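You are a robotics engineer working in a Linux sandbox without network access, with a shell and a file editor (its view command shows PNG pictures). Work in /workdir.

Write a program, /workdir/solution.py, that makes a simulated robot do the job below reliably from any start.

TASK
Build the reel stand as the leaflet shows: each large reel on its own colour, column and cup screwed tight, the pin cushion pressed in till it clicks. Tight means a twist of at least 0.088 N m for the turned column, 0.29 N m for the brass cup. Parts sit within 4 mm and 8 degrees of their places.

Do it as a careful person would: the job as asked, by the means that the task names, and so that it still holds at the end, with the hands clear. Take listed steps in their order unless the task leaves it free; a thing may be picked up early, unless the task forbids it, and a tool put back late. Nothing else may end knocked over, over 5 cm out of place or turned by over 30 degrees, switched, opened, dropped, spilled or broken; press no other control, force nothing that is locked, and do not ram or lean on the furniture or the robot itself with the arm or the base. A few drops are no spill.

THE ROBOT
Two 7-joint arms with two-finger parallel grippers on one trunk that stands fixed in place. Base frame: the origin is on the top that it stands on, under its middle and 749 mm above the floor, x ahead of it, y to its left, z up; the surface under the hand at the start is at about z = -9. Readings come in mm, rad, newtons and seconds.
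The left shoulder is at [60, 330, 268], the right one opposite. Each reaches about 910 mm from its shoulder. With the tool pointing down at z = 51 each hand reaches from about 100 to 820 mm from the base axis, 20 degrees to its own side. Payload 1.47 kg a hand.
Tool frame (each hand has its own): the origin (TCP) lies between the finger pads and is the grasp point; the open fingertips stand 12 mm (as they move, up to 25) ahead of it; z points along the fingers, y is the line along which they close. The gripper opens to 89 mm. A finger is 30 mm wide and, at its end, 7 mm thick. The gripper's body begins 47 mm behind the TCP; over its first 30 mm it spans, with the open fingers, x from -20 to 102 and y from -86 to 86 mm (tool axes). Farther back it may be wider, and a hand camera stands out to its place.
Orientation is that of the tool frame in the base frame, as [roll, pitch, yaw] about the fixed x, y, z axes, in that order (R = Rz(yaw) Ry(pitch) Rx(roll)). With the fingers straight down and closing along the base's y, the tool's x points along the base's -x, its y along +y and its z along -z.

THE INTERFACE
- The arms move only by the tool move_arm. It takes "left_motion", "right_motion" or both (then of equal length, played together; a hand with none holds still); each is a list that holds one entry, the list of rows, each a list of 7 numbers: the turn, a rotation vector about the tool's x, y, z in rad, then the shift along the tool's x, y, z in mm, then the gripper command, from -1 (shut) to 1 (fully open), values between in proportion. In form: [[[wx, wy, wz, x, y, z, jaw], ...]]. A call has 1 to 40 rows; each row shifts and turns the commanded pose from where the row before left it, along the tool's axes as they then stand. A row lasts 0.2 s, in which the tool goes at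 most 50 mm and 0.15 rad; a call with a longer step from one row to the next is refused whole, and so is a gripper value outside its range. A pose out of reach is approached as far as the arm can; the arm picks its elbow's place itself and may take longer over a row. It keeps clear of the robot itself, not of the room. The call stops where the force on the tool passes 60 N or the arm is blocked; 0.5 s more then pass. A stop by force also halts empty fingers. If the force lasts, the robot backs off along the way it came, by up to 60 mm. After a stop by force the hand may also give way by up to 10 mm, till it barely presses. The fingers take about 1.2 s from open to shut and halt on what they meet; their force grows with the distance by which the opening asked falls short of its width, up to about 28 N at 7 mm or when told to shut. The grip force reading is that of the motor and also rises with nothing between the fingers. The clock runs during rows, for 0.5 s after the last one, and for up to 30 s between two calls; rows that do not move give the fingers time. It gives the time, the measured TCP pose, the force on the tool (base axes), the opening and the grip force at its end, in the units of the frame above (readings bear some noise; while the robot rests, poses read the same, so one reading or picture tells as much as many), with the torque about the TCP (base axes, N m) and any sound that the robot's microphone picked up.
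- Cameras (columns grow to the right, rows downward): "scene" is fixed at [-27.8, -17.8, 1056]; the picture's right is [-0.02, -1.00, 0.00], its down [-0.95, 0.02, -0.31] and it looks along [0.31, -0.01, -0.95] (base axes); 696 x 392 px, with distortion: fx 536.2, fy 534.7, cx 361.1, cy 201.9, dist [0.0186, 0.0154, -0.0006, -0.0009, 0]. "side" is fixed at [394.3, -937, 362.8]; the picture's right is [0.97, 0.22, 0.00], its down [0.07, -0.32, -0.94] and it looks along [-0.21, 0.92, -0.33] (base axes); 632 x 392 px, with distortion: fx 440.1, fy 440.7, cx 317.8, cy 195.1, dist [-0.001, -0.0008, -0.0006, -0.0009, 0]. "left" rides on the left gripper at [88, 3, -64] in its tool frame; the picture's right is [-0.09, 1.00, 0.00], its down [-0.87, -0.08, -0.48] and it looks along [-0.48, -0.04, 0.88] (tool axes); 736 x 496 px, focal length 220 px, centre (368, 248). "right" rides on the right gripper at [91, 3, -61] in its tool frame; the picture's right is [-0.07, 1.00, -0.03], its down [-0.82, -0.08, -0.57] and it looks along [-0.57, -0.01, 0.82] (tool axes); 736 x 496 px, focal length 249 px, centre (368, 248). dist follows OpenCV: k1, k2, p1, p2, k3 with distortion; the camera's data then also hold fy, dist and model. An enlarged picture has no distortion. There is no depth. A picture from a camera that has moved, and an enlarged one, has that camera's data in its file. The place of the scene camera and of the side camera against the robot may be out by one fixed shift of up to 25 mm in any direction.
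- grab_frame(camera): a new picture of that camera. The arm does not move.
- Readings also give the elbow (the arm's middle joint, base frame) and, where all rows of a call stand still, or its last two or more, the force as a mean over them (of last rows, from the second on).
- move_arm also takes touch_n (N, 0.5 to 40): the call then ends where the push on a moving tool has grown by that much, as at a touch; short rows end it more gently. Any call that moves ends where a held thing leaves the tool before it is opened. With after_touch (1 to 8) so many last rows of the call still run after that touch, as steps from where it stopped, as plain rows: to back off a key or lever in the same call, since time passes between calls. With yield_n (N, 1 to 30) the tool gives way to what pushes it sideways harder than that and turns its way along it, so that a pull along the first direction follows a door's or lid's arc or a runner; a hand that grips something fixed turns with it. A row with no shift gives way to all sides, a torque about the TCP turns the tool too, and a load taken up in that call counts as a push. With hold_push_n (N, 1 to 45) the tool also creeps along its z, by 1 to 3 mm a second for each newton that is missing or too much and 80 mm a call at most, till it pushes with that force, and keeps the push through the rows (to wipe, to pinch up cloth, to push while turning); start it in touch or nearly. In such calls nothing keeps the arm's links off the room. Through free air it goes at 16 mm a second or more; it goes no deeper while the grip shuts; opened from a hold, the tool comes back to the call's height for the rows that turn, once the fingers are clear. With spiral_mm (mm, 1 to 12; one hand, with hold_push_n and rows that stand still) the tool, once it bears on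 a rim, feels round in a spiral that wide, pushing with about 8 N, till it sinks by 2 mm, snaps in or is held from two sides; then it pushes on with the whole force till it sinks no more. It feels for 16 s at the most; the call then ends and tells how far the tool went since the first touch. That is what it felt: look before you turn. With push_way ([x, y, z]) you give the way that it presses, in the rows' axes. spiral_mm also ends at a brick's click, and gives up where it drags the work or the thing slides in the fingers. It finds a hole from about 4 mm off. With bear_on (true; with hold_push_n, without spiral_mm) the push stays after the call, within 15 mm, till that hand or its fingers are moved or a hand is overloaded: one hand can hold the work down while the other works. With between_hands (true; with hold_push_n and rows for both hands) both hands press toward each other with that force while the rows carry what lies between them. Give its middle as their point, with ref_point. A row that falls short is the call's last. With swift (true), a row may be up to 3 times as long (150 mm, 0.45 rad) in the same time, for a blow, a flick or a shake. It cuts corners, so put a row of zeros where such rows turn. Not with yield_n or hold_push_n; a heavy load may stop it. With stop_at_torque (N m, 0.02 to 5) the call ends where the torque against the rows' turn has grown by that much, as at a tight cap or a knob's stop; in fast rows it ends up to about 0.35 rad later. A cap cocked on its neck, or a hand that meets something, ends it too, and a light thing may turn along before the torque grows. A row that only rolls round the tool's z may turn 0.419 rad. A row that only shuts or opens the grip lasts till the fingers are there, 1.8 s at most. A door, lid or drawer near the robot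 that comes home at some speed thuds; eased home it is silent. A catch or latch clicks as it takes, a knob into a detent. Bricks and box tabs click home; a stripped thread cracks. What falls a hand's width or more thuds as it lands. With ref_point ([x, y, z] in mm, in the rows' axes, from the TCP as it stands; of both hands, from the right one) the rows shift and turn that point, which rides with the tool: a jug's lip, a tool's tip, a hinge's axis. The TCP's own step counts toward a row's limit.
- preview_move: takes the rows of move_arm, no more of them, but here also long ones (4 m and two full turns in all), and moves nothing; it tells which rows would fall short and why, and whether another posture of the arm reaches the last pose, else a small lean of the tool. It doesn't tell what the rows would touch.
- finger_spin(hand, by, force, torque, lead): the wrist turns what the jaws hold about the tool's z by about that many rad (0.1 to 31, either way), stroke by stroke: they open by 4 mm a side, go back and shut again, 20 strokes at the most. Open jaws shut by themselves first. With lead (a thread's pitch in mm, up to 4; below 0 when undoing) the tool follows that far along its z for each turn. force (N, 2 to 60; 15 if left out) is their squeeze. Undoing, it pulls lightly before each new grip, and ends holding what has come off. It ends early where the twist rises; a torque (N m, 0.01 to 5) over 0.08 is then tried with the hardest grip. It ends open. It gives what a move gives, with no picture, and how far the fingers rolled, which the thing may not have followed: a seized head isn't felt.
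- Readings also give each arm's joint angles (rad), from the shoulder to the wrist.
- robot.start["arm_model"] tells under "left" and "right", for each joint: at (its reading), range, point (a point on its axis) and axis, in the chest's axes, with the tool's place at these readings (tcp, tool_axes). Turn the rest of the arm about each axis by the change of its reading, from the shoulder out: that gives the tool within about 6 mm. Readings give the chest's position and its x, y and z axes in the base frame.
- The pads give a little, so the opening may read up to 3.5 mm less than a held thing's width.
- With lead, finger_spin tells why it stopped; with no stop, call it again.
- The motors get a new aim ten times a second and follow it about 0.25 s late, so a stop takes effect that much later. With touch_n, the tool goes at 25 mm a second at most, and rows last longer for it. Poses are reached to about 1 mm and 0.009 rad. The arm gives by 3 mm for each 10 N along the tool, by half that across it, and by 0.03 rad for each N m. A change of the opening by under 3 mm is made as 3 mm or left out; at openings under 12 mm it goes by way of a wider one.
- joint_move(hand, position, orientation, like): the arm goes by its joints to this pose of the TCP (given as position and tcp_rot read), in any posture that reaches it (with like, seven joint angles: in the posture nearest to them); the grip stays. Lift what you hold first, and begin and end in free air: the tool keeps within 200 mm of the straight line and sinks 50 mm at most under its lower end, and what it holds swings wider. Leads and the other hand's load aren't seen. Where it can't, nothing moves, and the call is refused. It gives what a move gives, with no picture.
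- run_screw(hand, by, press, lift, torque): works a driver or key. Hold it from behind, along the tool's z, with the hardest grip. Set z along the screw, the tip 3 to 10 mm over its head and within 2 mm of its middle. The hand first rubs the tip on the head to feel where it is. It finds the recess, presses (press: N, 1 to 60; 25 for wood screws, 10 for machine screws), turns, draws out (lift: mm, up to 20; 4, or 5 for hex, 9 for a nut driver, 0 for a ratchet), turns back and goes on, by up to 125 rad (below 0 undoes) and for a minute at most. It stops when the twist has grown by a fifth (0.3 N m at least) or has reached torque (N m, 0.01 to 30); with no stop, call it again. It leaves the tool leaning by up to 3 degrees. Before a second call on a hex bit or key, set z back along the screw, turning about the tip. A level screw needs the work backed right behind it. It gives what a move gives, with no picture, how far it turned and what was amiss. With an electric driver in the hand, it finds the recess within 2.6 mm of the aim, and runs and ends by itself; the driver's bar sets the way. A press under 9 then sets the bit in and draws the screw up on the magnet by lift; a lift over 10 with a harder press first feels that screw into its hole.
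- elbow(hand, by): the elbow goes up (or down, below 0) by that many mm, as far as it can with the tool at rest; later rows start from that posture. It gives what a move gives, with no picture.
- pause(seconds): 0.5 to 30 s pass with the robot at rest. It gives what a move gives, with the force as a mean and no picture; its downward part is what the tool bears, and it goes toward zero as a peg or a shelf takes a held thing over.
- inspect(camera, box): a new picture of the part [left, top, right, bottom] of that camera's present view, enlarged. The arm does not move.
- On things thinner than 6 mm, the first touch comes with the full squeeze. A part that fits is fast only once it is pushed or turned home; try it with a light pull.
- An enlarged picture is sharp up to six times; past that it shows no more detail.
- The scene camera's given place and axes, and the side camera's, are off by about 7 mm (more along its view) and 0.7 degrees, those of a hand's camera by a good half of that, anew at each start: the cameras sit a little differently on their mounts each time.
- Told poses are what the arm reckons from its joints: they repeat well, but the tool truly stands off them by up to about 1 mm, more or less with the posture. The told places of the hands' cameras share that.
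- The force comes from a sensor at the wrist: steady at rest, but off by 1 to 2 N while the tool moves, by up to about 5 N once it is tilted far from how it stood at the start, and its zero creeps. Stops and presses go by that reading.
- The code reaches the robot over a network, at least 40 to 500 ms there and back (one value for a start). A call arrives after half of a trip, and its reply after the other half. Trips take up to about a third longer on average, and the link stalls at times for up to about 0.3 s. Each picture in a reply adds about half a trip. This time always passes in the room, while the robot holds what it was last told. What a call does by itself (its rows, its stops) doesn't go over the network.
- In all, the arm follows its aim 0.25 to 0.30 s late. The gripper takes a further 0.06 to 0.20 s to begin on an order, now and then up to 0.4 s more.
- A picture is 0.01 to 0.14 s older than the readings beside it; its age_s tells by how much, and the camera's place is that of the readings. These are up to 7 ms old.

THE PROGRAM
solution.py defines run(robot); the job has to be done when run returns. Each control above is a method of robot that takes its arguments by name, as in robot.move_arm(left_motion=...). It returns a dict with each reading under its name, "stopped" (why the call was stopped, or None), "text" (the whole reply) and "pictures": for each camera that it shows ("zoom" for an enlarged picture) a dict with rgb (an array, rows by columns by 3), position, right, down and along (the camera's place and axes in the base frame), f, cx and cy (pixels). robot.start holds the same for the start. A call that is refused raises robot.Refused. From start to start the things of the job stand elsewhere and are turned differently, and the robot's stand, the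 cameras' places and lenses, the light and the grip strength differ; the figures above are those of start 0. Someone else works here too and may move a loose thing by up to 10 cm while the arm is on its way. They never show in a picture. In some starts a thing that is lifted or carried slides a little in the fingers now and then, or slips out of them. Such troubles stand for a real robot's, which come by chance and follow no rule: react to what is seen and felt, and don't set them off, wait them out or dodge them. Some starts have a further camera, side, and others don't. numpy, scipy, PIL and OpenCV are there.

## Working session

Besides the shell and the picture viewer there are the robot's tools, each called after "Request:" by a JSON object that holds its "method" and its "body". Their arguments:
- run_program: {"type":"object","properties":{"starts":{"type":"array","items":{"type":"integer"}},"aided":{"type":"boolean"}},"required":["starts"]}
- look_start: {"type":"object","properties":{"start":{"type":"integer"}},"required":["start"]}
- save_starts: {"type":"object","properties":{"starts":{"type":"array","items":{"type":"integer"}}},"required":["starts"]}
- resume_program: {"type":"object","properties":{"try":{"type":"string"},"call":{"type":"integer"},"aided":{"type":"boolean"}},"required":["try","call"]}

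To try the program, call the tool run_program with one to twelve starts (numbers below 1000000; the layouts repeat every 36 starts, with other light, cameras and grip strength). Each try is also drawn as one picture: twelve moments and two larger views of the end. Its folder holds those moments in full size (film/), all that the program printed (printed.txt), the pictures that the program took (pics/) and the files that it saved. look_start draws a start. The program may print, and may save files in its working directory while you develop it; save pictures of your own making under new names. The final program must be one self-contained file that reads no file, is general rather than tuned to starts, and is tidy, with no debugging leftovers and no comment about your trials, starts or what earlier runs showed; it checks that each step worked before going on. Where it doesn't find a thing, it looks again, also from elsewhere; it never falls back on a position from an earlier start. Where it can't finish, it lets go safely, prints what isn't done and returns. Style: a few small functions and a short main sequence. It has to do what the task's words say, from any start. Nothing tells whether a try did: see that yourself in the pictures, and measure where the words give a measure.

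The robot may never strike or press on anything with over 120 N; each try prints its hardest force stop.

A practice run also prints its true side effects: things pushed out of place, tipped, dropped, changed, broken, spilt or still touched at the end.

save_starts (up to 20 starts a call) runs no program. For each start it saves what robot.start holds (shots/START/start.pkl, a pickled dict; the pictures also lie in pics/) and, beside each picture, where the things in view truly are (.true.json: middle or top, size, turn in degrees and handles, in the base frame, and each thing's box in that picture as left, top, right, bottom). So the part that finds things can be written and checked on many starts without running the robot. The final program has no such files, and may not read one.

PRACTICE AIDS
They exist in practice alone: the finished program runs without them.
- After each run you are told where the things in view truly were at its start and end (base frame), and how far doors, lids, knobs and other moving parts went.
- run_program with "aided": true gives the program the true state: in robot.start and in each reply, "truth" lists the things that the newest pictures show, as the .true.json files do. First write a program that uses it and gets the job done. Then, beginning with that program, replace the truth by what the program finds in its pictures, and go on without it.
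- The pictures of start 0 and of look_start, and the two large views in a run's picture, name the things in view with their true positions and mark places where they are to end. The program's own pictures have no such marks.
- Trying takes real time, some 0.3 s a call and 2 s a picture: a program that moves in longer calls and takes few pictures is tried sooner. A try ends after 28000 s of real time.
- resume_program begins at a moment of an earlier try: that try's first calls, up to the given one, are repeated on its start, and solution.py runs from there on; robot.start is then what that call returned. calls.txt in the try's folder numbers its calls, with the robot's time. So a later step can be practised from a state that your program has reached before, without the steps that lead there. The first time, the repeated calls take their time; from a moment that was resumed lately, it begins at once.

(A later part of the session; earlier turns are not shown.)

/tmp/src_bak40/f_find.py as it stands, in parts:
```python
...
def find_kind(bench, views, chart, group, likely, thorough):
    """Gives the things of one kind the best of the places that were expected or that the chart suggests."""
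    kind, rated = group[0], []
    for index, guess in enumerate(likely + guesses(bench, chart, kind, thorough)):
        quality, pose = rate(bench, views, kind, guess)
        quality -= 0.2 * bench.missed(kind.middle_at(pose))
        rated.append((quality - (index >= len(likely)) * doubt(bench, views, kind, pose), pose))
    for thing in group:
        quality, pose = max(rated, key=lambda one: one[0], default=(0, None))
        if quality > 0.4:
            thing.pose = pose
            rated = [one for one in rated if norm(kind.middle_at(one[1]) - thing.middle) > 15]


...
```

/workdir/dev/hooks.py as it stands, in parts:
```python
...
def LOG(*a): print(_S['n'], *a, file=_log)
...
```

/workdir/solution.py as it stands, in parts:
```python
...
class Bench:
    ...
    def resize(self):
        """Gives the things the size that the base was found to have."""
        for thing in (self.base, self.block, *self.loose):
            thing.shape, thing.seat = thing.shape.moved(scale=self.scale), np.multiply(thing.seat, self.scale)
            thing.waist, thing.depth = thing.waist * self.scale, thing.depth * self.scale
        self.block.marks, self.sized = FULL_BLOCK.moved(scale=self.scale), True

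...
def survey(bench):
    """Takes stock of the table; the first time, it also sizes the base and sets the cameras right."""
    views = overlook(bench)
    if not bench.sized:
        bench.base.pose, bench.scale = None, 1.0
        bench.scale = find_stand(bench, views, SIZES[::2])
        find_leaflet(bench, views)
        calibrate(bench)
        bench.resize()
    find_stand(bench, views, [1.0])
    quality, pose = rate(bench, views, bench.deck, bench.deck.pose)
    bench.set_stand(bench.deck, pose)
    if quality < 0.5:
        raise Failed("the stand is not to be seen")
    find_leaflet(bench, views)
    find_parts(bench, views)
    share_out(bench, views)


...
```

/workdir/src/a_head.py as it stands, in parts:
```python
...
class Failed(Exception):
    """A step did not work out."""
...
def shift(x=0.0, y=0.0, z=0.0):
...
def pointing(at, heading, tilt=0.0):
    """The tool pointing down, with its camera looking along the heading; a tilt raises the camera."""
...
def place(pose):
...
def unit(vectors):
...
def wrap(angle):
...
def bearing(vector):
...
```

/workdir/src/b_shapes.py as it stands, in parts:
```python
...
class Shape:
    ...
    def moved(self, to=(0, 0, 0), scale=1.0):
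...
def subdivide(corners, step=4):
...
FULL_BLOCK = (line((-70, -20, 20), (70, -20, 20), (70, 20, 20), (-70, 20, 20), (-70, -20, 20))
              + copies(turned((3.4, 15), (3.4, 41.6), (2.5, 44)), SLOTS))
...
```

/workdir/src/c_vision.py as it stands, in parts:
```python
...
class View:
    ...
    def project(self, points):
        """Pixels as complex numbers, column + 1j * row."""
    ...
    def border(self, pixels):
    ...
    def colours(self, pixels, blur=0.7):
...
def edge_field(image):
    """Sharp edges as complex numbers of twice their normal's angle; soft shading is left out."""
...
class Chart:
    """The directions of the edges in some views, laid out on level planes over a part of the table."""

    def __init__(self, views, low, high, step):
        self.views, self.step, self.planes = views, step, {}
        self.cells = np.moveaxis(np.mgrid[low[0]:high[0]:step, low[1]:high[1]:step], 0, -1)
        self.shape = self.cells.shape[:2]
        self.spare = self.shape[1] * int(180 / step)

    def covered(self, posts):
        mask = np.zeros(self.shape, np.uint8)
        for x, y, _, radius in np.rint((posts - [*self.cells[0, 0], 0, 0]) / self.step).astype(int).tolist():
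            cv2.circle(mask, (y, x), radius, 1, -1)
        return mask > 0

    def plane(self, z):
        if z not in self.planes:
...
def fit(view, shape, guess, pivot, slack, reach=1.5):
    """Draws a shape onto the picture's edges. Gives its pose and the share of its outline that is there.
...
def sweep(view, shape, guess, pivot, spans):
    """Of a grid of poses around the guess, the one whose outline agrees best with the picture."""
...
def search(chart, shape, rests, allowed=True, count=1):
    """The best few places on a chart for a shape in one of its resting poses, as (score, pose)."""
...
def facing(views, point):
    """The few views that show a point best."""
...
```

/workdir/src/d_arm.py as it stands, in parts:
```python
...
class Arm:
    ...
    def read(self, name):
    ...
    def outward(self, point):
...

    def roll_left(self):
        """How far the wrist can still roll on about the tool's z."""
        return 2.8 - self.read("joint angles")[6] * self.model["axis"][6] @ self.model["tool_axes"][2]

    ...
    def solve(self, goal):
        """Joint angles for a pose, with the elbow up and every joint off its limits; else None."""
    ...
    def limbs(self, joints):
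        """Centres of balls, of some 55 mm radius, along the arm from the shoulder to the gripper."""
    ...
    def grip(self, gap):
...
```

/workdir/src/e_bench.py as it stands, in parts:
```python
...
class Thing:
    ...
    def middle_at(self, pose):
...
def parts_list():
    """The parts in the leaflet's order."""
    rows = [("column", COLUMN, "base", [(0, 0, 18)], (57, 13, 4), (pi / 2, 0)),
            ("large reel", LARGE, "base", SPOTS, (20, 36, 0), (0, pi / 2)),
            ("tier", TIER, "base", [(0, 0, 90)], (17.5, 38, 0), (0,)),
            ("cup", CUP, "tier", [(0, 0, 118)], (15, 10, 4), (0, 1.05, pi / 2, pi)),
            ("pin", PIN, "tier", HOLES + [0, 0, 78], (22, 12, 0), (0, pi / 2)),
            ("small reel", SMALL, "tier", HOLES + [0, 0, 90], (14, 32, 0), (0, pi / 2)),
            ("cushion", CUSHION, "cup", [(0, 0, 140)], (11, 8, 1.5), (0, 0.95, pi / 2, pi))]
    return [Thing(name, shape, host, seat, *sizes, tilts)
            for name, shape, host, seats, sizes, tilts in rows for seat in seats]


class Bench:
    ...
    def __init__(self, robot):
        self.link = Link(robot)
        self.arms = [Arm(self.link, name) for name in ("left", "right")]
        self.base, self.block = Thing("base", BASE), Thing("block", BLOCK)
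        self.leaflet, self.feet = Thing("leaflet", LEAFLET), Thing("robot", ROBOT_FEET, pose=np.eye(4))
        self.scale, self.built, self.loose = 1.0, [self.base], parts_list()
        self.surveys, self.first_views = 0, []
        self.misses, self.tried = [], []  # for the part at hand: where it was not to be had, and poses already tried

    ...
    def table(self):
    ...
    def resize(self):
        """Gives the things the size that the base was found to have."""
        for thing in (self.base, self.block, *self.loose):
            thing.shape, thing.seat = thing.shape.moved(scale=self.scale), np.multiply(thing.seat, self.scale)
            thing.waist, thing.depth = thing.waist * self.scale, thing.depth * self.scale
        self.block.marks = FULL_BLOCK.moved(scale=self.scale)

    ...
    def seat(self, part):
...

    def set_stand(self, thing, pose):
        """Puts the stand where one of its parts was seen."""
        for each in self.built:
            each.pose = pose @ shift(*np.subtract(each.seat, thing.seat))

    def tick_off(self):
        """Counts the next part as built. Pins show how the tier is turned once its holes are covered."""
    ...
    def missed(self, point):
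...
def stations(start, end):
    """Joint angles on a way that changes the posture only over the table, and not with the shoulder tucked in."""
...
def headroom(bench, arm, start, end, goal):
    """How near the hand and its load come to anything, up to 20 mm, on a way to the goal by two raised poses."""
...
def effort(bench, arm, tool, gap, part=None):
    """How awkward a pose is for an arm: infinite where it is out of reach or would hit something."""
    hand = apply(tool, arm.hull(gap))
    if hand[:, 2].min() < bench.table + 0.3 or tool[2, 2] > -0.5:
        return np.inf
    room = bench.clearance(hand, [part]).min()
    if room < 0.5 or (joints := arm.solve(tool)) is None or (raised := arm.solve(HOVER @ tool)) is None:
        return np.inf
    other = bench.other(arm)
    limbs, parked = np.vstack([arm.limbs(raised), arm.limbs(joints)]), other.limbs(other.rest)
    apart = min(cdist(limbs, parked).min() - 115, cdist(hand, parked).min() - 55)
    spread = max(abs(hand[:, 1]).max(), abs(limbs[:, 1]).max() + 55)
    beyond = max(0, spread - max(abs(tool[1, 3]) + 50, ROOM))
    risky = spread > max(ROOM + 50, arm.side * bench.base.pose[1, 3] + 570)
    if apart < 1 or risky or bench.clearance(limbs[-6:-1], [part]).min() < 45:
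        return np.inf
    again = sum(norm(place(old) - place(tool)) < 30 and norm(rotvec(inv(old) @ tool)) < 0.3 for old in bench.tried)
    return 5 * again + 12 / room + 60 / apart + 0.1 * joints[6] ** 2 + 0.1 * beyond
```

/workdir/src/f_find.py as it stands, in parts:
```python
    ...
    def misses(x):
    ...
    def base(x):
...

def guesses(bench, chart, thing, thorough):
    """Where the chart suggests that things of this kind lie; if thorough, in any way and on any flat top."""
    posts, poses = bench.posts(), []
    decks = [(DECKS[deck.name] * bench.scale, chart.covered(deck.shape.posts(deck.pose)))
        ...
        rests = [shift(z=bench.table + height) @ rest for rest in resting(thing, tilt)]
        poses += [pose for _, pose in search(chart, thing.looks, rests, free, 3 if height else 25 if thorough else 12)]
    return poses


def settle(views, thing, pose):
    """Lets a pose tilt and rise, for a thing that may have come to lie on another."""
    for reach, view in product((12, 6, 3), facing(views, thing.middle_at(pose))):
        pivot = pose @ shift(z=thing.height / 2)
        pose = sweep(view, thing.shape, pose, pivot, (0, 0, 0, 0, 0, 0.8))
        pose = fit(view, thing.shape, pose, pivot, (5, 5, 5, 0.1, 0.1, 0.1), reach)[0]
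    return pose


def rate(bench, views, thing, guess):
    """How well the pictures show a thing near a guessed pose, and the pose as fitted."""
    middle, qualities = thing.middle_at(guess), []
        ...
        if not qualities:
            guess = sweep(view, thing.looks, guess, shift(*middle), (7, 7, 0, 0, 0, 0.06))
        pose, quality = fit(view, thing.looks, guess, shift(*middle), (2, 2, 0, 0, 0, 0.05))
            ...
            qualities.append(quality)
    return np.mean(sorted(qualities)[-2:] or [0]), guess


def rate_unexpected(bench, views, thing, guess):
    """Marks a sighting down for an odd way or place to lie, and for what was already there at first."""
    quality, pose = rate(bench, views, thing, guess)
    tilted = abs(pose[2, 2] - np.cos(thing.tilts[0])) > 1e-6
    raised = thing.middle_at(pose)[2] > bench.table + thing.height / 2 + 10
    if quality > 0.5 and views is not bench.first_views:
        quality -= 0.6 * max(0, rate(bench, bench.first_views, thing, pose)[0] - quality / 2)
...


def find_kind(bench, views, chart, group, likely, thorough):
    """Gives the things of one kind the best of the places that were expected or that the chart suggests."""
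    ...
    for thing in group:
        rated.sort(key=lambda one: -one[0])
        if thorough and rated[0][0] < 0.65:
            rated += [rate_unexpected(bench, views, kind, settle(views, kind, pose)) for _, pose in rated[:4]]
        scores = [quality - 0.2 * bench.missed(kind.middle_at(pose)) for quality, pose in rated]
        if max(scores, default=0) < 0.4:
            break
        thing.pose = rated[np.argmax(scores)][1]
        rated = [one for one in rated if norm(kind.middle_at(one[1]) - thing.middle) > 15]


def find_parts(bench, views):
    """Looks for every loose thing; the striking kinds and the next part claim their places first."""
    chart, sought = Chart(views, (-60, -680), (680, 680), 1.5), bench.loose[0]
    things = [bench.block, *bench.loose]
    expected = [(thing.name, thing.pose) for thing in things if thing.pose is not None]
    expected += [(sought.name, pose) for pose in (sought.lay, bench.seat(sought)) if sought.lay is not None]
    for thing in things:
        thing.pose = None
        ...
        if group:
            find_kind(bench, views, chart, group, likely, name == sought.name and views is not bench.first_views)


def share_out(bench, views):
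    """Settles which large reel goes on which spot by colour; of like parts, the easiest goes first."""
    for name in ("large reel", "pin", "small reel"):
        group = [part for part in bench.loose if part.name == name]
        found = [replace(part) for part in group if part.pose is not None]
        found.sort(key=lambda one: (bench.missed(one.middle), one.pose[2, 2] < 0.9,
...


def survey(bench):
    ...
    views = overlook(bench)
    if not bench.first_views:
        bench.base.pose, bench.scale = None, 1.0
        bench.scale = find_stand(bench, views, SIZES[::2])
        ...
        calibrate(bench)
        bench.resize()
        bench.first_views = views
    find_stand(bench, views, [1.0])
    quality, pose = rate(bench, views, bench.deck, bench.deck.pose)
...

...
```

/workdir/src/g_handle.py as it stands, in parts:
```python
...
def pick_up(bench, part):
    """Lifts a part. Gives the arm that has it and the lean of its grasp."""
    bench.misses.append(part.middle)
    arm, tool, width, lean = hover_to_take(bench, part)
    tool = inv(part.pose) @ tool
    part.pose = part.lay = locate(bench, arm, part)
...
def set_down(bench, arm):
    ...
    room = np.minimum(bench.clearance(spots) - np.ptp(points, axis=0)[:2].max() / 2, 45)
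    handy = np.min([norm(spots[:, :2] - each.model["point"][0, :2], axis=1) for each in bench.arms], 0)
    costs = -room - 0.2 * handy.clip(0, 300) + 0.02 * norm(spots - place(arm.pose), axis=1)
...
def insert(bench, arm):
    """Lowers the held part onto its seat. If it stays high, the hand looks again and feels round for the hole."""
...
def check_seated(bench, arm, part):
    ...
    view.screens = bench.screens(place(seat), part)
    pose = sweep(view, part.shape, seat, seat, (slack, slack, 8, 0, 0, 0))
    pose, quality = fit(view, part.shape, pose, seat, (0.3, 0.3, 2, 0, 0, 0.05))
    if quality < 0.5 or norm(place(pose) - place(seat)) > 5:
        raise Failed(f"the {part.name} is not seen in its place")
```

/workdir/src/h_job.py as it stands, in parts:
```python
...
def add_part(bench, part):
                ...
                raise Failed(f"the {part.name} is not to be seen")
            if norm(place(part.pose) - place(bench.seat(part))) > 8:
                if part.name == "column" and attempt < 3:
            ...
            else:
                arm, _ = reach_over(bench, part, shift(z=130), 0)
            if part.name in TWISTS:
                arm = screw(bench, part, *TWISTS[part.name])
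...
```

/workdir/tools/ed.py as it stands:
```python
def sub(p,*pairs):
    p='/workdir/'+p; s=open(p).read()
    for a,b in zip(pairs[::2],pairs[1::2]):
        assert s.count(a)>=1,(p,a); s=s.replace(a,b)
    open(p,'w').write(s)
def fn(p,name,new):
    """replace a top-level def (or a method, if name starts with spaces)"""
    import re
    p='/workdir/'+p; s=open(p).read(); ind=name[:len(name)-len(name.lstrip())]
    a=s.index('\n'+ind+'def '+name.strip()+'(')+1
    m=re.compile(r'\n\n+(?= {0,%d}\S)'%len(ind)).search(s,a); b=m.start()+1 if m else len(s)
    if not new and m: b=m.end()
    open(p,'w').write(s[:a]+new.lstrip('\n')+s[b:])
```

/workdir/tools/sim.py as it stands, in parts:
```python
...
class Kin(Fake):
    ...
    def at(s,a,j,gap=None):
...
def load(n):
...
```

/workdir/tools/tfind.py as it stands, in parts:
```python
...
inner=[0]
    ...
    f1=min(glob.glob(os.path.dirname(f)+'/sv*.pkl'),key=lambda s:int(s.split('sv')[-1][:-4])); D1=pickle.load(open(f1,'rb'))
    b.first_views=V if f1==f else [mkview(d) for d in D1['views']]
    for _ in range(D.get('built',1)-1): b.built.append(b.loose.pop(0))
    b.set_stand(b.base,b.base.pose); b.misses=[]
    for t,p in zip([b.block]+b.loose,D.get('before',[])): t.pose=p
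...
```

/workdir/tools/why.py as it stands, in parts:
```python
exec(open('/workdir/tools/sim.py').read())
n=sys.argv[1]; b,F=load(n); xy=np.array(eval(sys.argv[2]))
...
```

```bash
cd /workdir && python3 - <<'E'
exec(open('/workdir/tools/ed.py').read())
sub('src/c_vision.py',
'''    """The directions of the edges in some views, laid out on level planes over a part of the table."""

    def __init__(self, views, low, high, step):
        self.views, self.step, self.planes = views, step, {}
''','''    """The directions of the edges in some views, laid out on level planes over a part of the table.

    Edges that earlier views show as well count for less.
    """

    def __init__(self, views, low, high, step, earlier=()):
        self.views, self.earlier, self.step, self.planes = views, earlier, step, {}
''')
fn('src/c_vision.py','    plane','''    def blend(self, views, z):
        points, total, weights = np.insert(self.cells, 2, z, axis=2), 0, 0.01
        for view in views:
            pixels, rays = view.project(points), place(view.pose) - points
            weight = np.clip(view.border(pixels) / 8, 0, 1) * unit(rays)[..., 2] ** 6
            image = view.colours(pixels, 0.4 * self.step * view.focal / max(rays[0, 0, 2], 50))
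            total += weight * edge_field(image)
            weights += weight
        return total / weights

    def plane(self, z):
        if z not in self.planes:
            field = np.pad(np.ravel(self.blend(self.views, z) - 0.4 * self.blend(self.earlier, z)), self.spare)
            self.planes[z] = np.float32([field.real, field.imag])
        return self.planes[z]
''')
sub('src/f_find.py', "3 if height else 25 if thorough else 12)", "3 if height else 12)",
"Chart(views, (-60, -680), (680, 680), 1.5), bench.loose[0]", "Chart(views, (-60, -680), (680, 680), 1.5, bench.first_views), bench.loose[0]",
"""    expected += [(sought.name, pose) for pose in (sought.lay, bench.seat(sought)) if sought.lay is not None]
""","""    if sought.lay is not None:
        expected.append((sought.name, bench.seat(sought)))
""",
"name == sought.name and views is not bench.first_views", "name == sought.name and bench.first_views",
"quality > 0.5 and views is not bench.first_views", "quality > 0.5",
"        bench.resize()\n        bench.first_views = views\n", "        bench.resize()\n",
"    if not bench.first_views:\n", "    if not bench.sized:\n",
"    share_out(bench, views)\n\n\ndef locate", "    share_out(bench, views)\n    bench.first_views = bench.first_views or views\n\n\ndef locate",
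"(7, 7, 0, 0, 0, 0.06)", "(3, 3, 0, 0, 0, 0.06)",
"    return np.mean(sorted(qualities)[-2:] or [0]), guess", "    return np.mean(sorted(qualities)[-2:] or [0]) - 0.2 * bench.missed(middle), guess",
'''        rated.sort(key=lambda one: -one[0])
        if thorough and rated[0][0] < 0.65:
            rated += [rate_unexpected(bench, views, kind, settle(views, kind, pose)) for _, pose in rated[:4]]
        scores = [quality - 0.2 * bench.missed(kind.middle_at(pose)) for quality, pose in rated]
        if max(scores, default=0) < 0.4:
            break
        thing.pose = rated[np.argmax(scores)][1]
        rated = [one for one in rated if norm(kind.middle_at(one[1]) - thing.middle) > 15]
''','''        best = sorted(rated, key=lambda one: -one[0])[:4]
        if thorough and all(quality < 0.55 for quality, _ in best):
            best += [rate_unexpected(bench, views, kind, settle(views, kind, pose)) for _, pose in best]
        quality, pose = max(best, key=lambda one: one[0], default=(0, None))
        if quality > 0.4:
            thing.pose = pose
            rated = [one for one in rated if norm(kind.middle_at(one[1]) - thing.middle) > 15]
''')
sub('src/e_bench.py', "self.surveys, self.first_views = 0, []", "self.sized, self.surveys, self.first_views = False, 0, []",
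"self.block.marks = FULL_BLOCK.moved(scale=self.scale)", "self.block.marks, self.sized = FULL_BLOCK.moved(scale=self.scale), True")
sub('src/h_job.py', """            else:
                arm, _ = reach_over""", """            else:
                bench.misses.append(part.middle)
                arm, _ = reach_over""")
sub('tools/tfind.py', "b.first_views=V if f1==f", "b.first_views=[] if f1==f", "b.misses=[]", "b.misses=D.get('misses',[])")
E
R=runs/040_start; ONLY=1 tools/tf ${R}252/sv{7,9,10,12}.pkl ${R}248/sv4.pkl ${R}213/sv{3,4,5}.pkl ${R}254/sv{4,5}.pkl ${R}250/sv{4,5,6}.pkl  runs/035_start247/sv{3,5,6}.pkl;  tools/tf runs/04*/sv1.pkl
```

```text
035 247/sv3 26s block 77 > 24 | pin 91e(379,-182,23) 69u(365,-135,20)T89 > 42e(376,-150,23)
035 247/sv5 28s block 74 > 24 | pin 92e(379,-183,23) 57u(364,-139,20)T89 > 46u(-16,648,1)T89
035 247/sv6 28s block 70 > 25 | pin 67u(365,-136,20)T89 > 53u(242,-34,35)
040 213/sv3 20s tier 40u(359,-193,12) > 33e(275,-75,100) | block 94 > 40
040 213/sv4 20s tier 39u(358,-191,22)T14 > 31e(272,-73,100) | block 93 > 41
040 213/sv5 19s tier 47e(354,-186,12) > 37u(359,-192,31)T3 | block 93 > 42
040 248/sv4 48s block 71 > 24 | cushi 77e(282,167,147) > 39u(377,-513,8)
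040 250/sv4 31s block 79 > 24 | pin 94e(370,-127,27) 83u(377,79,22) > 54e(370,158,120)
040 250/sv5 31s block 69 > 24 | pin 80u(377,79,22) > 53u(255,-449,2)T89
040 250/sv6 30s block 73 > 32 | pin 83u(377,79,22) > 67u(369,160,132)
040 252/sv10 31s block 70 > 25 | pin 63u(289,187,-4)T89 > 56e(537,-618,-4)T89
040 252/sv12 32s block 71 > 24 | pin 63u(289,188,-4)T89 > 47e(330,281,20)
040 252/sv7 31s block 79 > 25 | pin 95e(348,313,20) 93e(368,346,20) 71u(288,186,-4)T89 > 50u(350,313,36)
040 252/sv9 32s block 80 > 24 | pin 95e(348,313,20) 93e(368,346,20) 71u(288,187,-4)T89 > 48u(452,103,14)
040 254/sv4 19s tier 54u(333,-24,11) > 39e(380,120,98) | block 83 > 31
040 254/sv5 19s tier 70u(333,-24,23)T15 > 36e(379,120,98) | block 89 > 37
040 213/sv1 23s tier 83 > 20 | block 84 > 57 | colum 68 > 30 | cup 81 > 55 | cushi 87 > 43 | large 80 78 74 70 65 > 22 | small 74 71 67 63 > 37 | pin 93 92 92 92 > 37
040 248/sv1 23s tier 83 > 16 | block 85 > 28 | colum 79 > 59 | cup 83 > 63 | cushi 87 > 54 | large 83 79 78 76 67 > 21 | small 69 68 66 63 > 32 | pin 95 94 94 93 > 32
040 250/sv1 25s tier 83 > 19 | block 86 > 65 | colum 78 > 52 | cup 83 > 56 | cushi 87 > 64 | large 83 82 81 78 77 > 20 | small 77 76 67 66 > 30 | pin 95 95 95 95 > 59
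040 252/sv1 24s tier 83 > 16 | block 83 > 56 | colum 79 > 32 | cup 85 > 46 | cushi 81 > 53 | large 84 75 74 71 58 > 40 | small 65 57 57 56 > 24 | pin 95 95 95 95 > 56
040 253/sv1 24s tier 82 > 20 | block 84 > 62 | colum 69 > 36 | cup 84 > 52 | cushi 80 > 44 | large 79 78 78 73 62 > 26 | small 75 72 65 63 > 41 | pin 95 95 95 95 > 56
040 254/sv1 23s tier 84 > 13 | block 84 > 59 | colum 73 > 41 | cup 83 > 44 | cushi 82 > 55 | large 77 76 70 67 64 > 34 | small 81 70 65 58 > 38 | pin 95 94 94 94 > 31
040 255/sv1 23s tier 86 > 15 | block 86 > 67 | colum 79 > 32 | cup 83 > 54 | cushi 86 > 53 | large 86 81 78 76 75 > 30 | small 75 73 72 72 > 33 | pin 95 95 95 93 > 64
040 257/sv1 22s tier 81 > 25 | block 87 > 56 | colum 75 > 36 | cup 84 > 51 | cushi 87 > 49 | large 85 84 84 83 75 > 21 | small 80 79 74 69 > 43 | pin 95 95 93 93 > 52
```

```bash
cd /workdir && python3 - <<'E'
exec(open('/workdir/tools/ed.py').read())
s=open('src/f_find.py').read()
i=s.index('def settle'); j=s.index('def rate(')
s=s[:i]+s[j:]
open('src/f_find.py','w').write(s)
fn('src/f_find.py','find_kind','''def rate_propped(bench, views, thing, quality, level):
    """Rates a sighting anew, letting it tilt and rise as if it had come to lie on another thing."""
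    pose = shift(z=6) @ level
    for reach, view in product((12, 8, 5, 3), facing(views, thing.middle_at(pose))):
        pivot = pose @ shift(z=thing.height / 2)
        pose = sweep(view, thing.shape, pose, pivot, (0, 0, 0, 0, 0, 0.8))
        pose, _ = fit(view, thing.shape, pose, pivot, (5, 5, 5, 0.1, 0.1, 0.1), reach)
    propped, pose = rate(bench, views, thing, pose)
    return quality + propped - rate(bench, views, thing, level)[0] - 0.12, pose


def find_kind(bench, views, chart, group, likely, thorough):
    """Gives the things of one kind the best of the places that were expected or that the chart suggests."""
    kind = group[0]
    rated = [rate(bench, views, kind, guess) for guess in likely]
    rated += [rate_unexpected(bench, views, kind, guess) for guess in guesses(bench, chart, kind, thorough)]
    for thing in group:
        best = sorted(rated, key=lambda one: -one[0])[:3]
        best += [rate_propped(bench, views, kind, *one) for one in best if thorough and best[0][0] < 0.75]
        quality, pose = max(best, key=lambda one: one[0], default=(0, None))
        if quality > 0.4:
            thing.pose = pose
            rated = [one for one in rated if norm(kind.middle_at(one[1]) - thing.middle) > 15]
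''')
sub('tools/tfind.py',"def find_kind(","""_rp=rate_propped
def rate_propped(*a):
    inner[0]=1; r=_rp(*a); inner[0]=0; R.append((*r,'p')); return r
def find_kind(""")
sub('src/e_bench.py','''    def set_stand(self''','''    def in_place(self, part, pose, slack):
        """Whether a part at this pose is on its seat; the tier must also have a hole over the red spot."""
        error = inv(self.seat(part)) @ pose
        return norm(place(error)) < slack and (part.name != "tier" or abs(wrap(4 * bearing(error[:, 0]))) < 0.3)

    def set_stand(self''')
sub('src/g_handle.py',"(slack, slack, 8, 0, 0, 0))","(slack, slack, 8, 0, 0, 0.2))","norm(place(pose) - place(seat)) > 5:","not bench.in_place(part, pose, 5):")
sub('src/h_job.py',"if norm(place(part.pose) - place(bench.seat(part))) > 8:","if not bench.in_place(part, part.pose, 8):")
E
R=runs/040_start; ONLY=1 tools/tf ${R}252/sv{7,10,12}.pkl ${R}213/sv{2,3,4,5,6}.pkl ${R}254/sv{4,5,6}.pkl ${R}250/sv{5,6}.pkl  runs/035_start247/sv{5,6}.pkl ${R}255/sv{2,3,4,5,6}.pkl ${R}257/sv{2,3,4,5,6}.pkl | sed 's/block [0-9]* > [0-9]*//'; grep -h "seated tier" runs/04*/log.txt runs/035*/log.txt | cut -c1-60
```

```text
035 247/sv5 30s  | pin 92e(379,-183,23) 57u(364,-139,20)T89 > 46u(-16,648,1)T89
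035 247/sv6 31s  | pin 67u(365,-136,20)T89 > 60p(395,-154,29)T10
040 213/sv2 45s tier 93 > 16 |  | large 78e(431,-142,20) 77e(273,-381,20) 72e(220,173,20) 51u(260,-118,38) > 48e(246,-124,38)
040 213/sv3 20s tier 40u(359,-193,12) > 33e(275,-75,100) | 
040 213/sv4 20s tier 65p(358,-191,23)T14 > 31e(272,-73,100) | 
040 213/sv5 20s tier 62p(357,-191,22)T14 > 32e(273,-74,100) | 
040 213/sv6 19s tier 67p(357,-194,24)T15 > 32e(272,-73,100) | 
040 250/sv5 29s  | pin 80u(377,79,22) > 53u(255,-449,2)T89
040 250/sv6 28s  | pin 83u(377,79,22) > 67u(369,160,132)
040 252/sv10 34s  | pin 64p(531,-583,53)T100 > 63u(289,187,-4)T89
040 252/sv12 36s  | pin 63u(289,188,-4)T89 > 47e(330,281,20)
040 252/sv7 37s  | pin 95e(348,313,20) 93e(368,346,20) 71u(288,186,-4)T89 > 50u(350,313,36)
040 254/sv4 18s tier 54u(333,-24,11) > 39e(380,120,98) | 
040 254/sv5 18s tier 63p(333,-24,23)T15 > 36e(379,120,98) | 
040 254/sv6 18s tier 40p(336,-25,43)T16 > 37e(380,119,98) | 
040 255/sv2 43s tier 95 > 12 |  | large 90e(466,58,12) 89e(234,220,12) 50u(400,-413,12) > 28u(464,180,12)
040 255/sv3 70s  | cup 77u(436,-35,5)T179 > 35u(263,-44,30)T89
040 255/sv4 71s  | cup 77u(435,-35,5)T179 > 37u(264,-50,30)T89
040 255/sv5 76s  | cup 70u(297,-159,7)T60 > 41p(268,-51,37)T79
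040 255/sv6 52s  | cushi 87u(475,-251,5) > 61e(315,2,146)
040 257/sv2 50s tier 90 > 18 |  | colum 91e(439,40,51) > 37u(9,557,51)
040 257/sv3 44s tier 91 > 17 |  | large 95e(353,363,19) 93e(369,192,19) 91e(255,201,19) 89e(431,166,19) 72u(360,-73,14)T89 > 39u(426,526,14)T89
040 257/sv4 14s tier 84u(223,-147,11) > 33e(282,54,100) | 
040 257/sv5 32s  | pin 92e(415,-222,23) 70u(380,-3,0)T89 > 58e(329,66,111)
040 257/sv6 40s  | small 87e(455,-352,12) 81e(182,-408,12) 81e(299,-149,12) 64u(236,147,12) > 49u(456,450,9)T89
466    seated tier q 0.95 [ 0.6 -0.9  0.1  0.5] TRUE upper t
529    seated tier q 0.96 [-0.5 -0.2  0.5 -1.2] TRUE upper t
622    seated tier q 0.97 [-0.5  0.4 -0.1 -0.8] TRUE upper t
596    seated tier q 0.94 [-0.8  0.5  0.3 -0.4] TRUE upper t
468    seated tier q 0.95 [-0.5  0.2  0.4 -0.2] TRUE upper t
651    seated tier q 0.97 [ 0.  -0.5  0.1 -0.2] TRUE upper t
435    seated tier q 0.96 [ 0.2 -0.8  0.2  0. ] TRUE upper t
395    seated tier q 0.97 [ 0.1  0.3 -0.   0.2] TRUE upper t
409    seated tier q 0.97 [ 0.6  0.6 -0.2 -0.1] TRUE upper t
460    seated tier q 0.96 [-0.2 -0.   0.2 -0.2] TRUE upper t
540    seated tier q 0.96 [ 0.1  0.9  0.7 -0.1] TRUE upper t
457    seated tier q 0.96 [ 0.  -0.  -0.4 -0.7] TRUE upper t
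```

```bash
cd /workdir && python3 - <<'E'
exec(open('/workdir/tools/ed.py').read())
s=open('src/f_find.py').read()
i=s.index('def rate_propped'); j=s.index('def find_kind(')
s=s[:i]+s[j:]
open('src/f_find.py','w').write(s)
sub('src/f_find.py','''        best = sorted(rated, key=lambda one: -one[0])[:3]
        best += [rate_propped(bench, views, kind, *one) for one in best if thorough and best[0][0] < 0.75]
        quality, pose = max(best, key''','''        quality, pose = max(rated, key''',
'''def guesses(''','''def settle(views, thing, pose):
    """Fits the height, tilt and spin of a thing that lies propped up on another."""
    for reach, view in product((8, 5, 3), facing(views, thing.middle_at(pose))):
        pose, _ = fit(view, thing.shape, pose, pose, (3, 3, 3, 0.05, 0.05, 0.05), reach)
        pose = sweep(view, thing.shape, pose, pose, (0, 0, 0, 0, 0, pi / 4))
    return pose


def guesses(''',
'''        poses += [pose for _, pose in search(chart, thing.looks, rests, free, 3 if height else 12)]
''','''        if 0 < tilt < 0.6:
            poses += [settle(chart.views, thing, pose) for _, pose in search(chart, thing.looks, rests, free)]
        else:
            poses += [pose for _, pose in search(chart, thing.looks, rests, free, 3 if height else 12)]
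''',
"np.cos(thing.tilts[0])) > 1e-6", "np.cos(thing.tilts[0])) > 0.2",
"    expected = [(thing.name, thing.pose) for thing in things if thing.pose is not None]",
"    expected = [(one.name, one.pose) for one in things if one.pose is not None and not bench.missed(one.middle)]")
sub('src/e_bench.py',"(17.5, 38, 0), (0,))","(17.5, 38, 0), (0, 0.2, 0.4))")
s=open('tools/tfind.py').read(); i=s.index('_rp='); j=s.index('def find_kind('); open('tools/tfind.py','w').write(s[:i]+s[j:])
E
R=runs/040_start; ONLY=1 tools/tf ${R}213/sv{3,4,5,6,7}.pkl ${R}254/sv{4,5,6,7}.pkl ${R}257/sv4.pkl ${R}253/sv4.pkl ${R}252/sv10.pkl | sed 's/block [0-9]* > [0-9]*//'; (C=14 tools/simall > /tmp/simall.txt 2>&1 &) ; W=200 tools/lg 257 'FAILED in insert the column' 1; grep -B14 'FAILED in insert the column' ${R}257/log.txt | cut -c1-200;  grep -B4 'FAILED in take' ${R}254/log.txt | cut -c1-200;  grep -B3 'FAILED in take the fingers did' ${R}25[02]/log.txt | cut -c1-250; grep -B5 'FAILED in hover no hand can get at the large' ${R}253/log.txt | cut -c1-200
```

```text
040 213/sv3 52s tier 42u(358,-194,24)T15 > 33e(275,-75,100) | 
040 213/sv4 52s tier 69u(358,-191,23)T14 > 31e(272,-73,100) | 
040 213/sv5 50s tier 68u(358,-191,24)T15 > 32e(273,-74,100) | 
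040 213/sv6 51s tier 44u(358,-194,24)T15 > 32e(272,-73,100) | 
040 213/sv7 50s tier 66u(358,-192,25)T15 > 32e(273,-72,100) | 
040 252/sv10 35s  | pin 63u(289,187,-4)T89 > 50e(352,314,20)
040 253/sv4 50s tier 83u(238,-104,8) > 28e(264,63,101) | 
040 254/sv4 52s tier 77u(333,-24,24)T16 > 39e(380,120,98) | 
040 254/sv5 55s tier 58u(333,-24,22)T15 > 36e(379,120,98) | 
040 254/sv6 55s tier 76u(333,-24,24)T16 > 37e(380,119,98) | 
040 254/sv7 56s tier 78u(333,-24,23)T16 > 36e(380,120,98) | 
040 257/sv4 55s tier 85u(222,-147,7) > 33e(282,54,100) | 
151 FAILED in insert the column does not go home q 0.84
107   hover the column right [321.9 254.7  32.5] tilt 0.97 rank 0 cost 20.4 of 5 (-0.6,)
108    locate column r q 0.93 at [360.8 315.   12.1] moved [-0.2 -0.5] 0.2
112    took 29.6 of 29.8 off [ 0.7 -0.4  0.1]
133   hover the column's place right [303.1  47.4  86.9] tilt 0.60 rank 0 cost 0.8 of 19 ()
134    hold column TRUE turned colum d [-0.6  0.4 -0.8] tilt 0 x [ 0.8 -0.3 -0.6]
135    locate base r q 0.88 at [283.4  54.8  -2.8] moved [-0.6 -1.1] 0.0
138       r p [302.7, 46.5, 100.2] j7 0.883 F [-0.1, -0.2, -0.1] Tz 0.03 o 29.6 g 27.9   touch
139       r p [302.8, 46.3, 96.6] j7 0.876 F [0.0, -0.1, -0.6] Tz 0.04 o 29.6 g 27.9  
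141    HOLD column q 0.88 foot [-1.  -0.1  0.3] tilt [ 0.   0.3 -0. ] TRUE turned colum d [ 1.4 -0.6 -0.6] tilt 0
143    hold column TRUE turned colum d [ 1.7 -0.2 -0.8] tilt 1 x [ 0.8 -0.3 -0.6]
144    locate base r q 0.88 at [283.4  54.9  -2.8] moved [0.  0.1] -0.0
147       r p [304.1, 45.8, 105.5] j7 0.888 F [-0.4, 0.3, 1.3] Tz 0.09 o 29.2 g 28.1   touch
148       r p [304.8, 47.7, 103.3] j7 0.859 F [-1.8, -0.1, 7.6] Tz 0.05 o 29.2 g 27.7 SPIRAL  [0.4, 1.9, -2.0] 
150    HOLD column q 0.84 foot [4.1 0.5 0.1] tilt [-0.   0.9  0. ] TRUE turned colum d [ 0.   0.9 -0.2] tilt 2
151 FAILED in insert the column does not go home q 0.84
99 survey base [377.2 118.4 103.1] block [395 -74   7]; colum [361 306  12]T89; large [ 231 -326   19]; large [253 253  19]; large [213 576  19]; large [ 382 -209   19]; large [199  41  19]; tier [230
107   hover the column left [351.7 291.9  27.8] tilt 0.00 rank 0 cost 20.9 of 6 (-1.5707963267948966,)
108    locate column l q 0.93 at [332.8 260.2  12.3] moved [-0.8 -0.1] 1.0
110       l p [351.9, 292.0, 36.0] j7 -2.075 F [-1.0, -0.1, 1.0] Tz 0.01 o 33.6 g 0.1   touch
110 FAILED in take the fingers were held up on their way q 0.93
runs/040_start250/log.txt-327 PART large reel t 641.3 cpu 106
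runs/040_start250/log.txt-332   hover the large reel left [475.6 101.1  44.9] tilt 0.00 rank 0 cost 1.4 of 515 (0,)
runs/040_start250/log.txt-333    locate large reel l q 0.97 at [475.1 101.6  -0.7] moved [-0.4  0.5] 0.4
runs/040_start250/log.txt:338 FAILED in take the fingers did not get hold q 0.97
--
runs/040_start252/log.txt-432 PART large reel t 714.1 cpu 176
runs/040_start252/log.txt-435   hover the large reel left [489.8 335.2  37.3] tilt 0.00 rank 0 cost 2.4 of 367 (0,)
runs/040_start252/log.txt-436    locate large reel l q 0.89 at [489.  335.1  -8.6] moved [-0.8 -0.1] 3.1
runs/040_start252/log.txt:441 FAILED in take the fingers did not get hold q 0.89
422 FAILED in glide the hand has no clear way left [308.5 103.3 130.9] [ 0.1  0.  -1. ]
422 FAILED in glide the hand has no clear way left [305.5 103.6 130.9] [-0.1  0.  -1. ]
422 FAILED in glide the hand has no clear way left [307.  101.7 130.9] [ 0.  -0.1 -1. ]
422 FAILED in glide the hand has no clear way left [305.7 104.1 130.9] [-0.1  0.1 -1. ]
422 FAILED in glide the hand has no clear way left [307.5 101.8 130.9] [ 0.1 -0.1 -1. ]
422 FAILED in hover no hand can get at the large reel's place q 0.91
```

```bash
cd /workdir; sed -i 's/(slack, slack, 8, 0, 0, 0.2))/(slack, slack, 8, 0, 0, pi \/ 4))/' src/g_handle.py; R=runs/040_start; for n in 250 252; do grep -A3 'FAILED in take the fingers did' ${R}$n/log.txt | grep survey | cut -c1-200; done; grep -A3 'FAILED in take' ${R}254/log.txt | grep survey | cut -c1-100; awk '$1>=405 && $1<=440' ${R}253/log.txt | grep -v 'no clear way' | cut -c1-170; cat /tmp/simall.txt
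```

```text
375 survey base [320.  165.4 178.2] block [379 -71  10]; large [487 194  22]; large [344 414  22]; large [ 525 -230   22]; large [258 421  22]; tier [168 -27  14]; cup [462 -62  15]; pin [386 -15  28]
479 survey base [271.9  68.2 167.7] block [339 296   2]; large [414 287  15]; large [504 238  15]; tier [ 200 -155    6]; cup [ 404 -461    7]; pin [309 246  20]; pin [328 280  20]; pin [348 313  20];
147 survey base [377.3 118.6 103.1] block [395 -74   7]; colum [414 282  12]T89; large [ 232 -325   
405    locate base r q 0.87 at [261.9  63.8  -1.8] moved [-0.  -0.1] 0.0
407    seated large reel q 0.97 [ 0.4 -0.3  0.   0.5] TRUE large green  d [-0.3 -0.2 -0.1] tilt 0
407 PART large reel t 606.8 cpu 106
416   hover the large reel left [ 232.9 -311.8   43.1] tilt 0.15 rank 22 cost 4.0 of 270 (-0.15,)
417    locate large reel l q 0.91 at [ 235.2 -312.3   -1.8] moved [ 1.1 -0.6] -8.6
421    took 32.4 of 33.9 off [-0.2 -0.1  0.2]
422 FAILED in hover no hand can get at the large reel's place q 0.91
422 FAILED in insert no hand can get at the large reel's place q 0.91
428   hover a free spot left [381.  -39.6  43. ] tilt 0.15 rank 0 cost -97.2 of 71 ()
429       l p [381.7, -39.9, 43.3] j7 -0.586 F [0.7, -0.4, 1.0] Tz 0.03 o 32.4 g 28.1   touch
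431   done set_down
435   done clear_hands
```

```bash
cd /workdir && awk '$1>=407 && $1<=422' runs/040_start253/log.txt | grep 'no clear way' | cut -d' ' -f1,11 | uniq -c; cat > /tmp/t4.py <<'E'
import sys; sys.argv=['x']
exec(open('/workdir/tools/sim.py').read())
np.set_printoptions(precision=2,suppress=True,linewidth=200)
b,F=load(1); a=b.arms[0]
b.tick_off()
j=a.solve(pointing((233,-312,113),a.outward(np.array([233,-312.]))+pi,-0.15)); print(j)
b.link.readings.update(F.at(a,j,33))
g=pointing((307,102,131),a.outward(np.array([307,102.]))+pi)
for floor in (0,160,200,300):
    e=[shift(z=max(0,floor-p[2,3]))@p for p in (a.pose,g)]; js=[a.solve(p) for p in e]; print(floor,js)
    if any(x is None for x in js): continue
    print(np.array(stations(*js))[:,:4].tolist().__repr__()[:0], [int(abs(a.limbs(q)[:,1]).max()+55) for q in subdivide(stations(*js),0.15)], headroom(b,a,*e,g))
E
python3 /tmp/t4.py; sleep 500; cat /tmp/simall.txt
```

```text
     22 410 left
     11 422 left
NoneTraceback (most recent call last):
  File "/tmp/t4.py", line 7, in <module>
    b.link.readings.update(F.at(a,j,33))
                           ~~~~^^^^^^^^
  File "<string>", line 6, in at
  File "/workdir/src/d_arm.py", line 54, in chain
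    turns = Rotation.from_rotvec(model["axis"] * (joints - model["at"])[:, None]).as_matrix()
                                                  ~~~~~~~^~~~~~~~~~~~~
TypeError: unsupported operand type(s) for -: 'NoneType' and 'float'
```

```bash
cd /workdir && sleep 560; cat /tmp/simall.txt
```

```text
(no output)
```

```bash
cd /workdir && for i in $(seq 56); do pgrep -f tools/sim.py >/dev/null || break; sleep 10; done; cat /tmp/simall.txt | cut -c1-230
```

```text
0 110s ext 442 473 y 371 b 66 | column r (402,-209) c21/13 l-1.6
1 120s ext 537 463 y 319 b 64 | column l (400,-6) c21/5 l-1.6
2 96s ext 459 632 y 575 b 119 | column l (351,291) c21/6 l-1.6
3 93s ext 540 519 y 361 b -5 | column r (403,-199) c20/7 l-0.6
4 97s ext 718 598 y 519 b 133 | small reel l (102,236) c17/6 l-0.5; column r (416,-78) c22/6 l-1.6
5 85s ext 526 466 y 363 b 54 | column l (341,282) c21/5 l-1.6
6 84s ext 533 495 y 415 b 24 | column l (379,-205) c21/4 l-1.6
7 82s ext 442 454 y 255 b -105 | column r (364,23) c20/7 l-0.6; FAIL large reel None
8 91s ext 510 487 y 376 b -29 | column r (221,131) c15/6 l-0.6
9 98s ext 537 454 y 338 b 39 | column l (265,210) c21/4 l-1.6
10 95s ext 543 540 y 483 b 69 | column l (163,129) c21/3 l-1.6
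11 96s ext 509 465 y 316 b 23 | column l (137,-3) c22/3 l-1.6
12 93s ext 522 488 y 431 b 112 | column l (307,333) c21/11 l-1.6
13 89s ext 465 527 y 454 b 93 | column l (498,441) c23/5 l-1.6
14 87s ext 565 465 y 367 b -28 | column r (216,213) c20/11 l-0.6
15 82s ext 537 468 y 381 b 56 | column l (194,65) c21/3 l-1.6
16 83s ext 442 454 y 255 b -68 | column r (111,149) c15/6 l-0.6
17 85s ext 507 466 y 324 b 18 | column r (328,209) c15/10 l-0.6
18 85s ext 504 495 y 434 b 176 | column r (319,-279) c21/4 l-1.6
19 79s ext 578 478 y 395 b 42 | column r (402,-141) c19/13 l-0.6; pin l (140,394) c17/15 l-0.6
20 86s ext 610 491 y 432 b 145 | column l (357,287) c19/10 l-0.6; small reel l (160,-317) c16/20 l-0.5
21 95s ext 487 454 y 360 b -30 | column r (475,-170) c23/14 l-1.6
22 98s ext 463 454 y 332 b -41 | column r (275,207) c14/16 l-0.6
23 96s ext 570 459 y 344 b 6 | column r (384,170) c21/4 l-1.6
24 96s ext 442 454 y 283 b -90 | column r (265,284) c21/2 l-1.6
25 99s ext 442 509 y 312 b 11 | column l (212,135) c21/11 l-1.6
26 93s ext 569 499 y 435 b 87 | column r (444,76) c15/12 l-0.6
27 98s ext 550 486 y 398 b 122 | column l (435,326) c22/6 l-1.6
28 102s ext 539 487 y 407 b 60 | column l (393,242) c20/11 l-1.6
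29 86s ext 466 458 y 333 b 70 | column r (520,106) c22/4 l-1.6
31 88s ext 545 518 y 358 b 21 | column r (406,65) c21/4 l-1.6
32 88s ext 477 503 y 439 b 171 | column l (422,-283) c16/9 l-0.6
33 81s ext 509 454 y 241 b -73 | column r (444,-11) c21/5 l-1.6
34 83s ext 445 491 y 420 b 165 | column l (482,187) c21/12 l-1.6
35 82s ext 442 472 y 405 b 9 | column r (179,249) c25/4 l-1.6
```

```bash
cd /workdir && python3 - <<'E'
exec(open('/workdir/tools/ed.py').read())
sub('src/e_bench.py',"    return 5 * again + 12 / room + 60 / apart + 0.1 * joints[6] ** 2 + 0.1 * beyond",
"""    stretch = max(0, norm(arm.outward(place(tool))) - 560)
    return 5 * again + 12 / room + 60 / apart + 0.1 * joints[6] ** 2 + 0.1 * beyond + 0.06 * stretch""".replace("norm(arm.outward(place(tool)))","arm.distance(place(tool))"))
sub('src/d_arm.py',"    def roll_left(self):","""    def distance(self, points):
        return norm(points[..., :2] - self.model["point"][0, :2], axis=-1)

    def roll_left(self):""")
sub('src/g_handle.py','np.min([norm(spots[:, :2] - each.model["point"][0, :2], axis=1) for each in bench.arms], 0)','np.min([each.distance(spots) for each in bench.arms], 0)')
E
cat > dev/drops.py <<'E'

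# ---- practice only: let go of some parts on the way, to exercise the recovery
_swing = Arm.swing; _dropped = set()
def swing(self, joints):
    b = _S['bench']
    if self.load and self.load.name not in _dropped:
        rng = _S.setdefault('rng', np.random.default_rng(int(abs(b.base.pose[0, 3]) * 1000)))
        if rng.random() < {'column': .06, 'tier': .15, 'cup': .2, 'cushion': .4, 'large reel': .06, 'pin': .2, 'small reel': .15}[self.load.name]:
            _dropped.add(self.load.name); now = self.read('joint angles')
            _swing(self, now + rng.uniform(.05, .7) * (joints - now)); LOG('DROP', self.load.name, place(self.pose))
            self.grip(self.read('opening') + 12); self.grip(0); raise Failed('dropped for practice')
    _swing(self, joints)
Arm.swing = swing
E
tools/mk dev/hooks.py dev/drops.py && C=8 tools/simall 1 32
```

```text
1515 /workdir/solution.py
1 102s ext 537 463 y 319 b 64 | column l (400,-6) c21/5 l-1.6
32 101s ext 477 503 y 439 b 171 | column r (430,-271) c18/9 l-0.6
```

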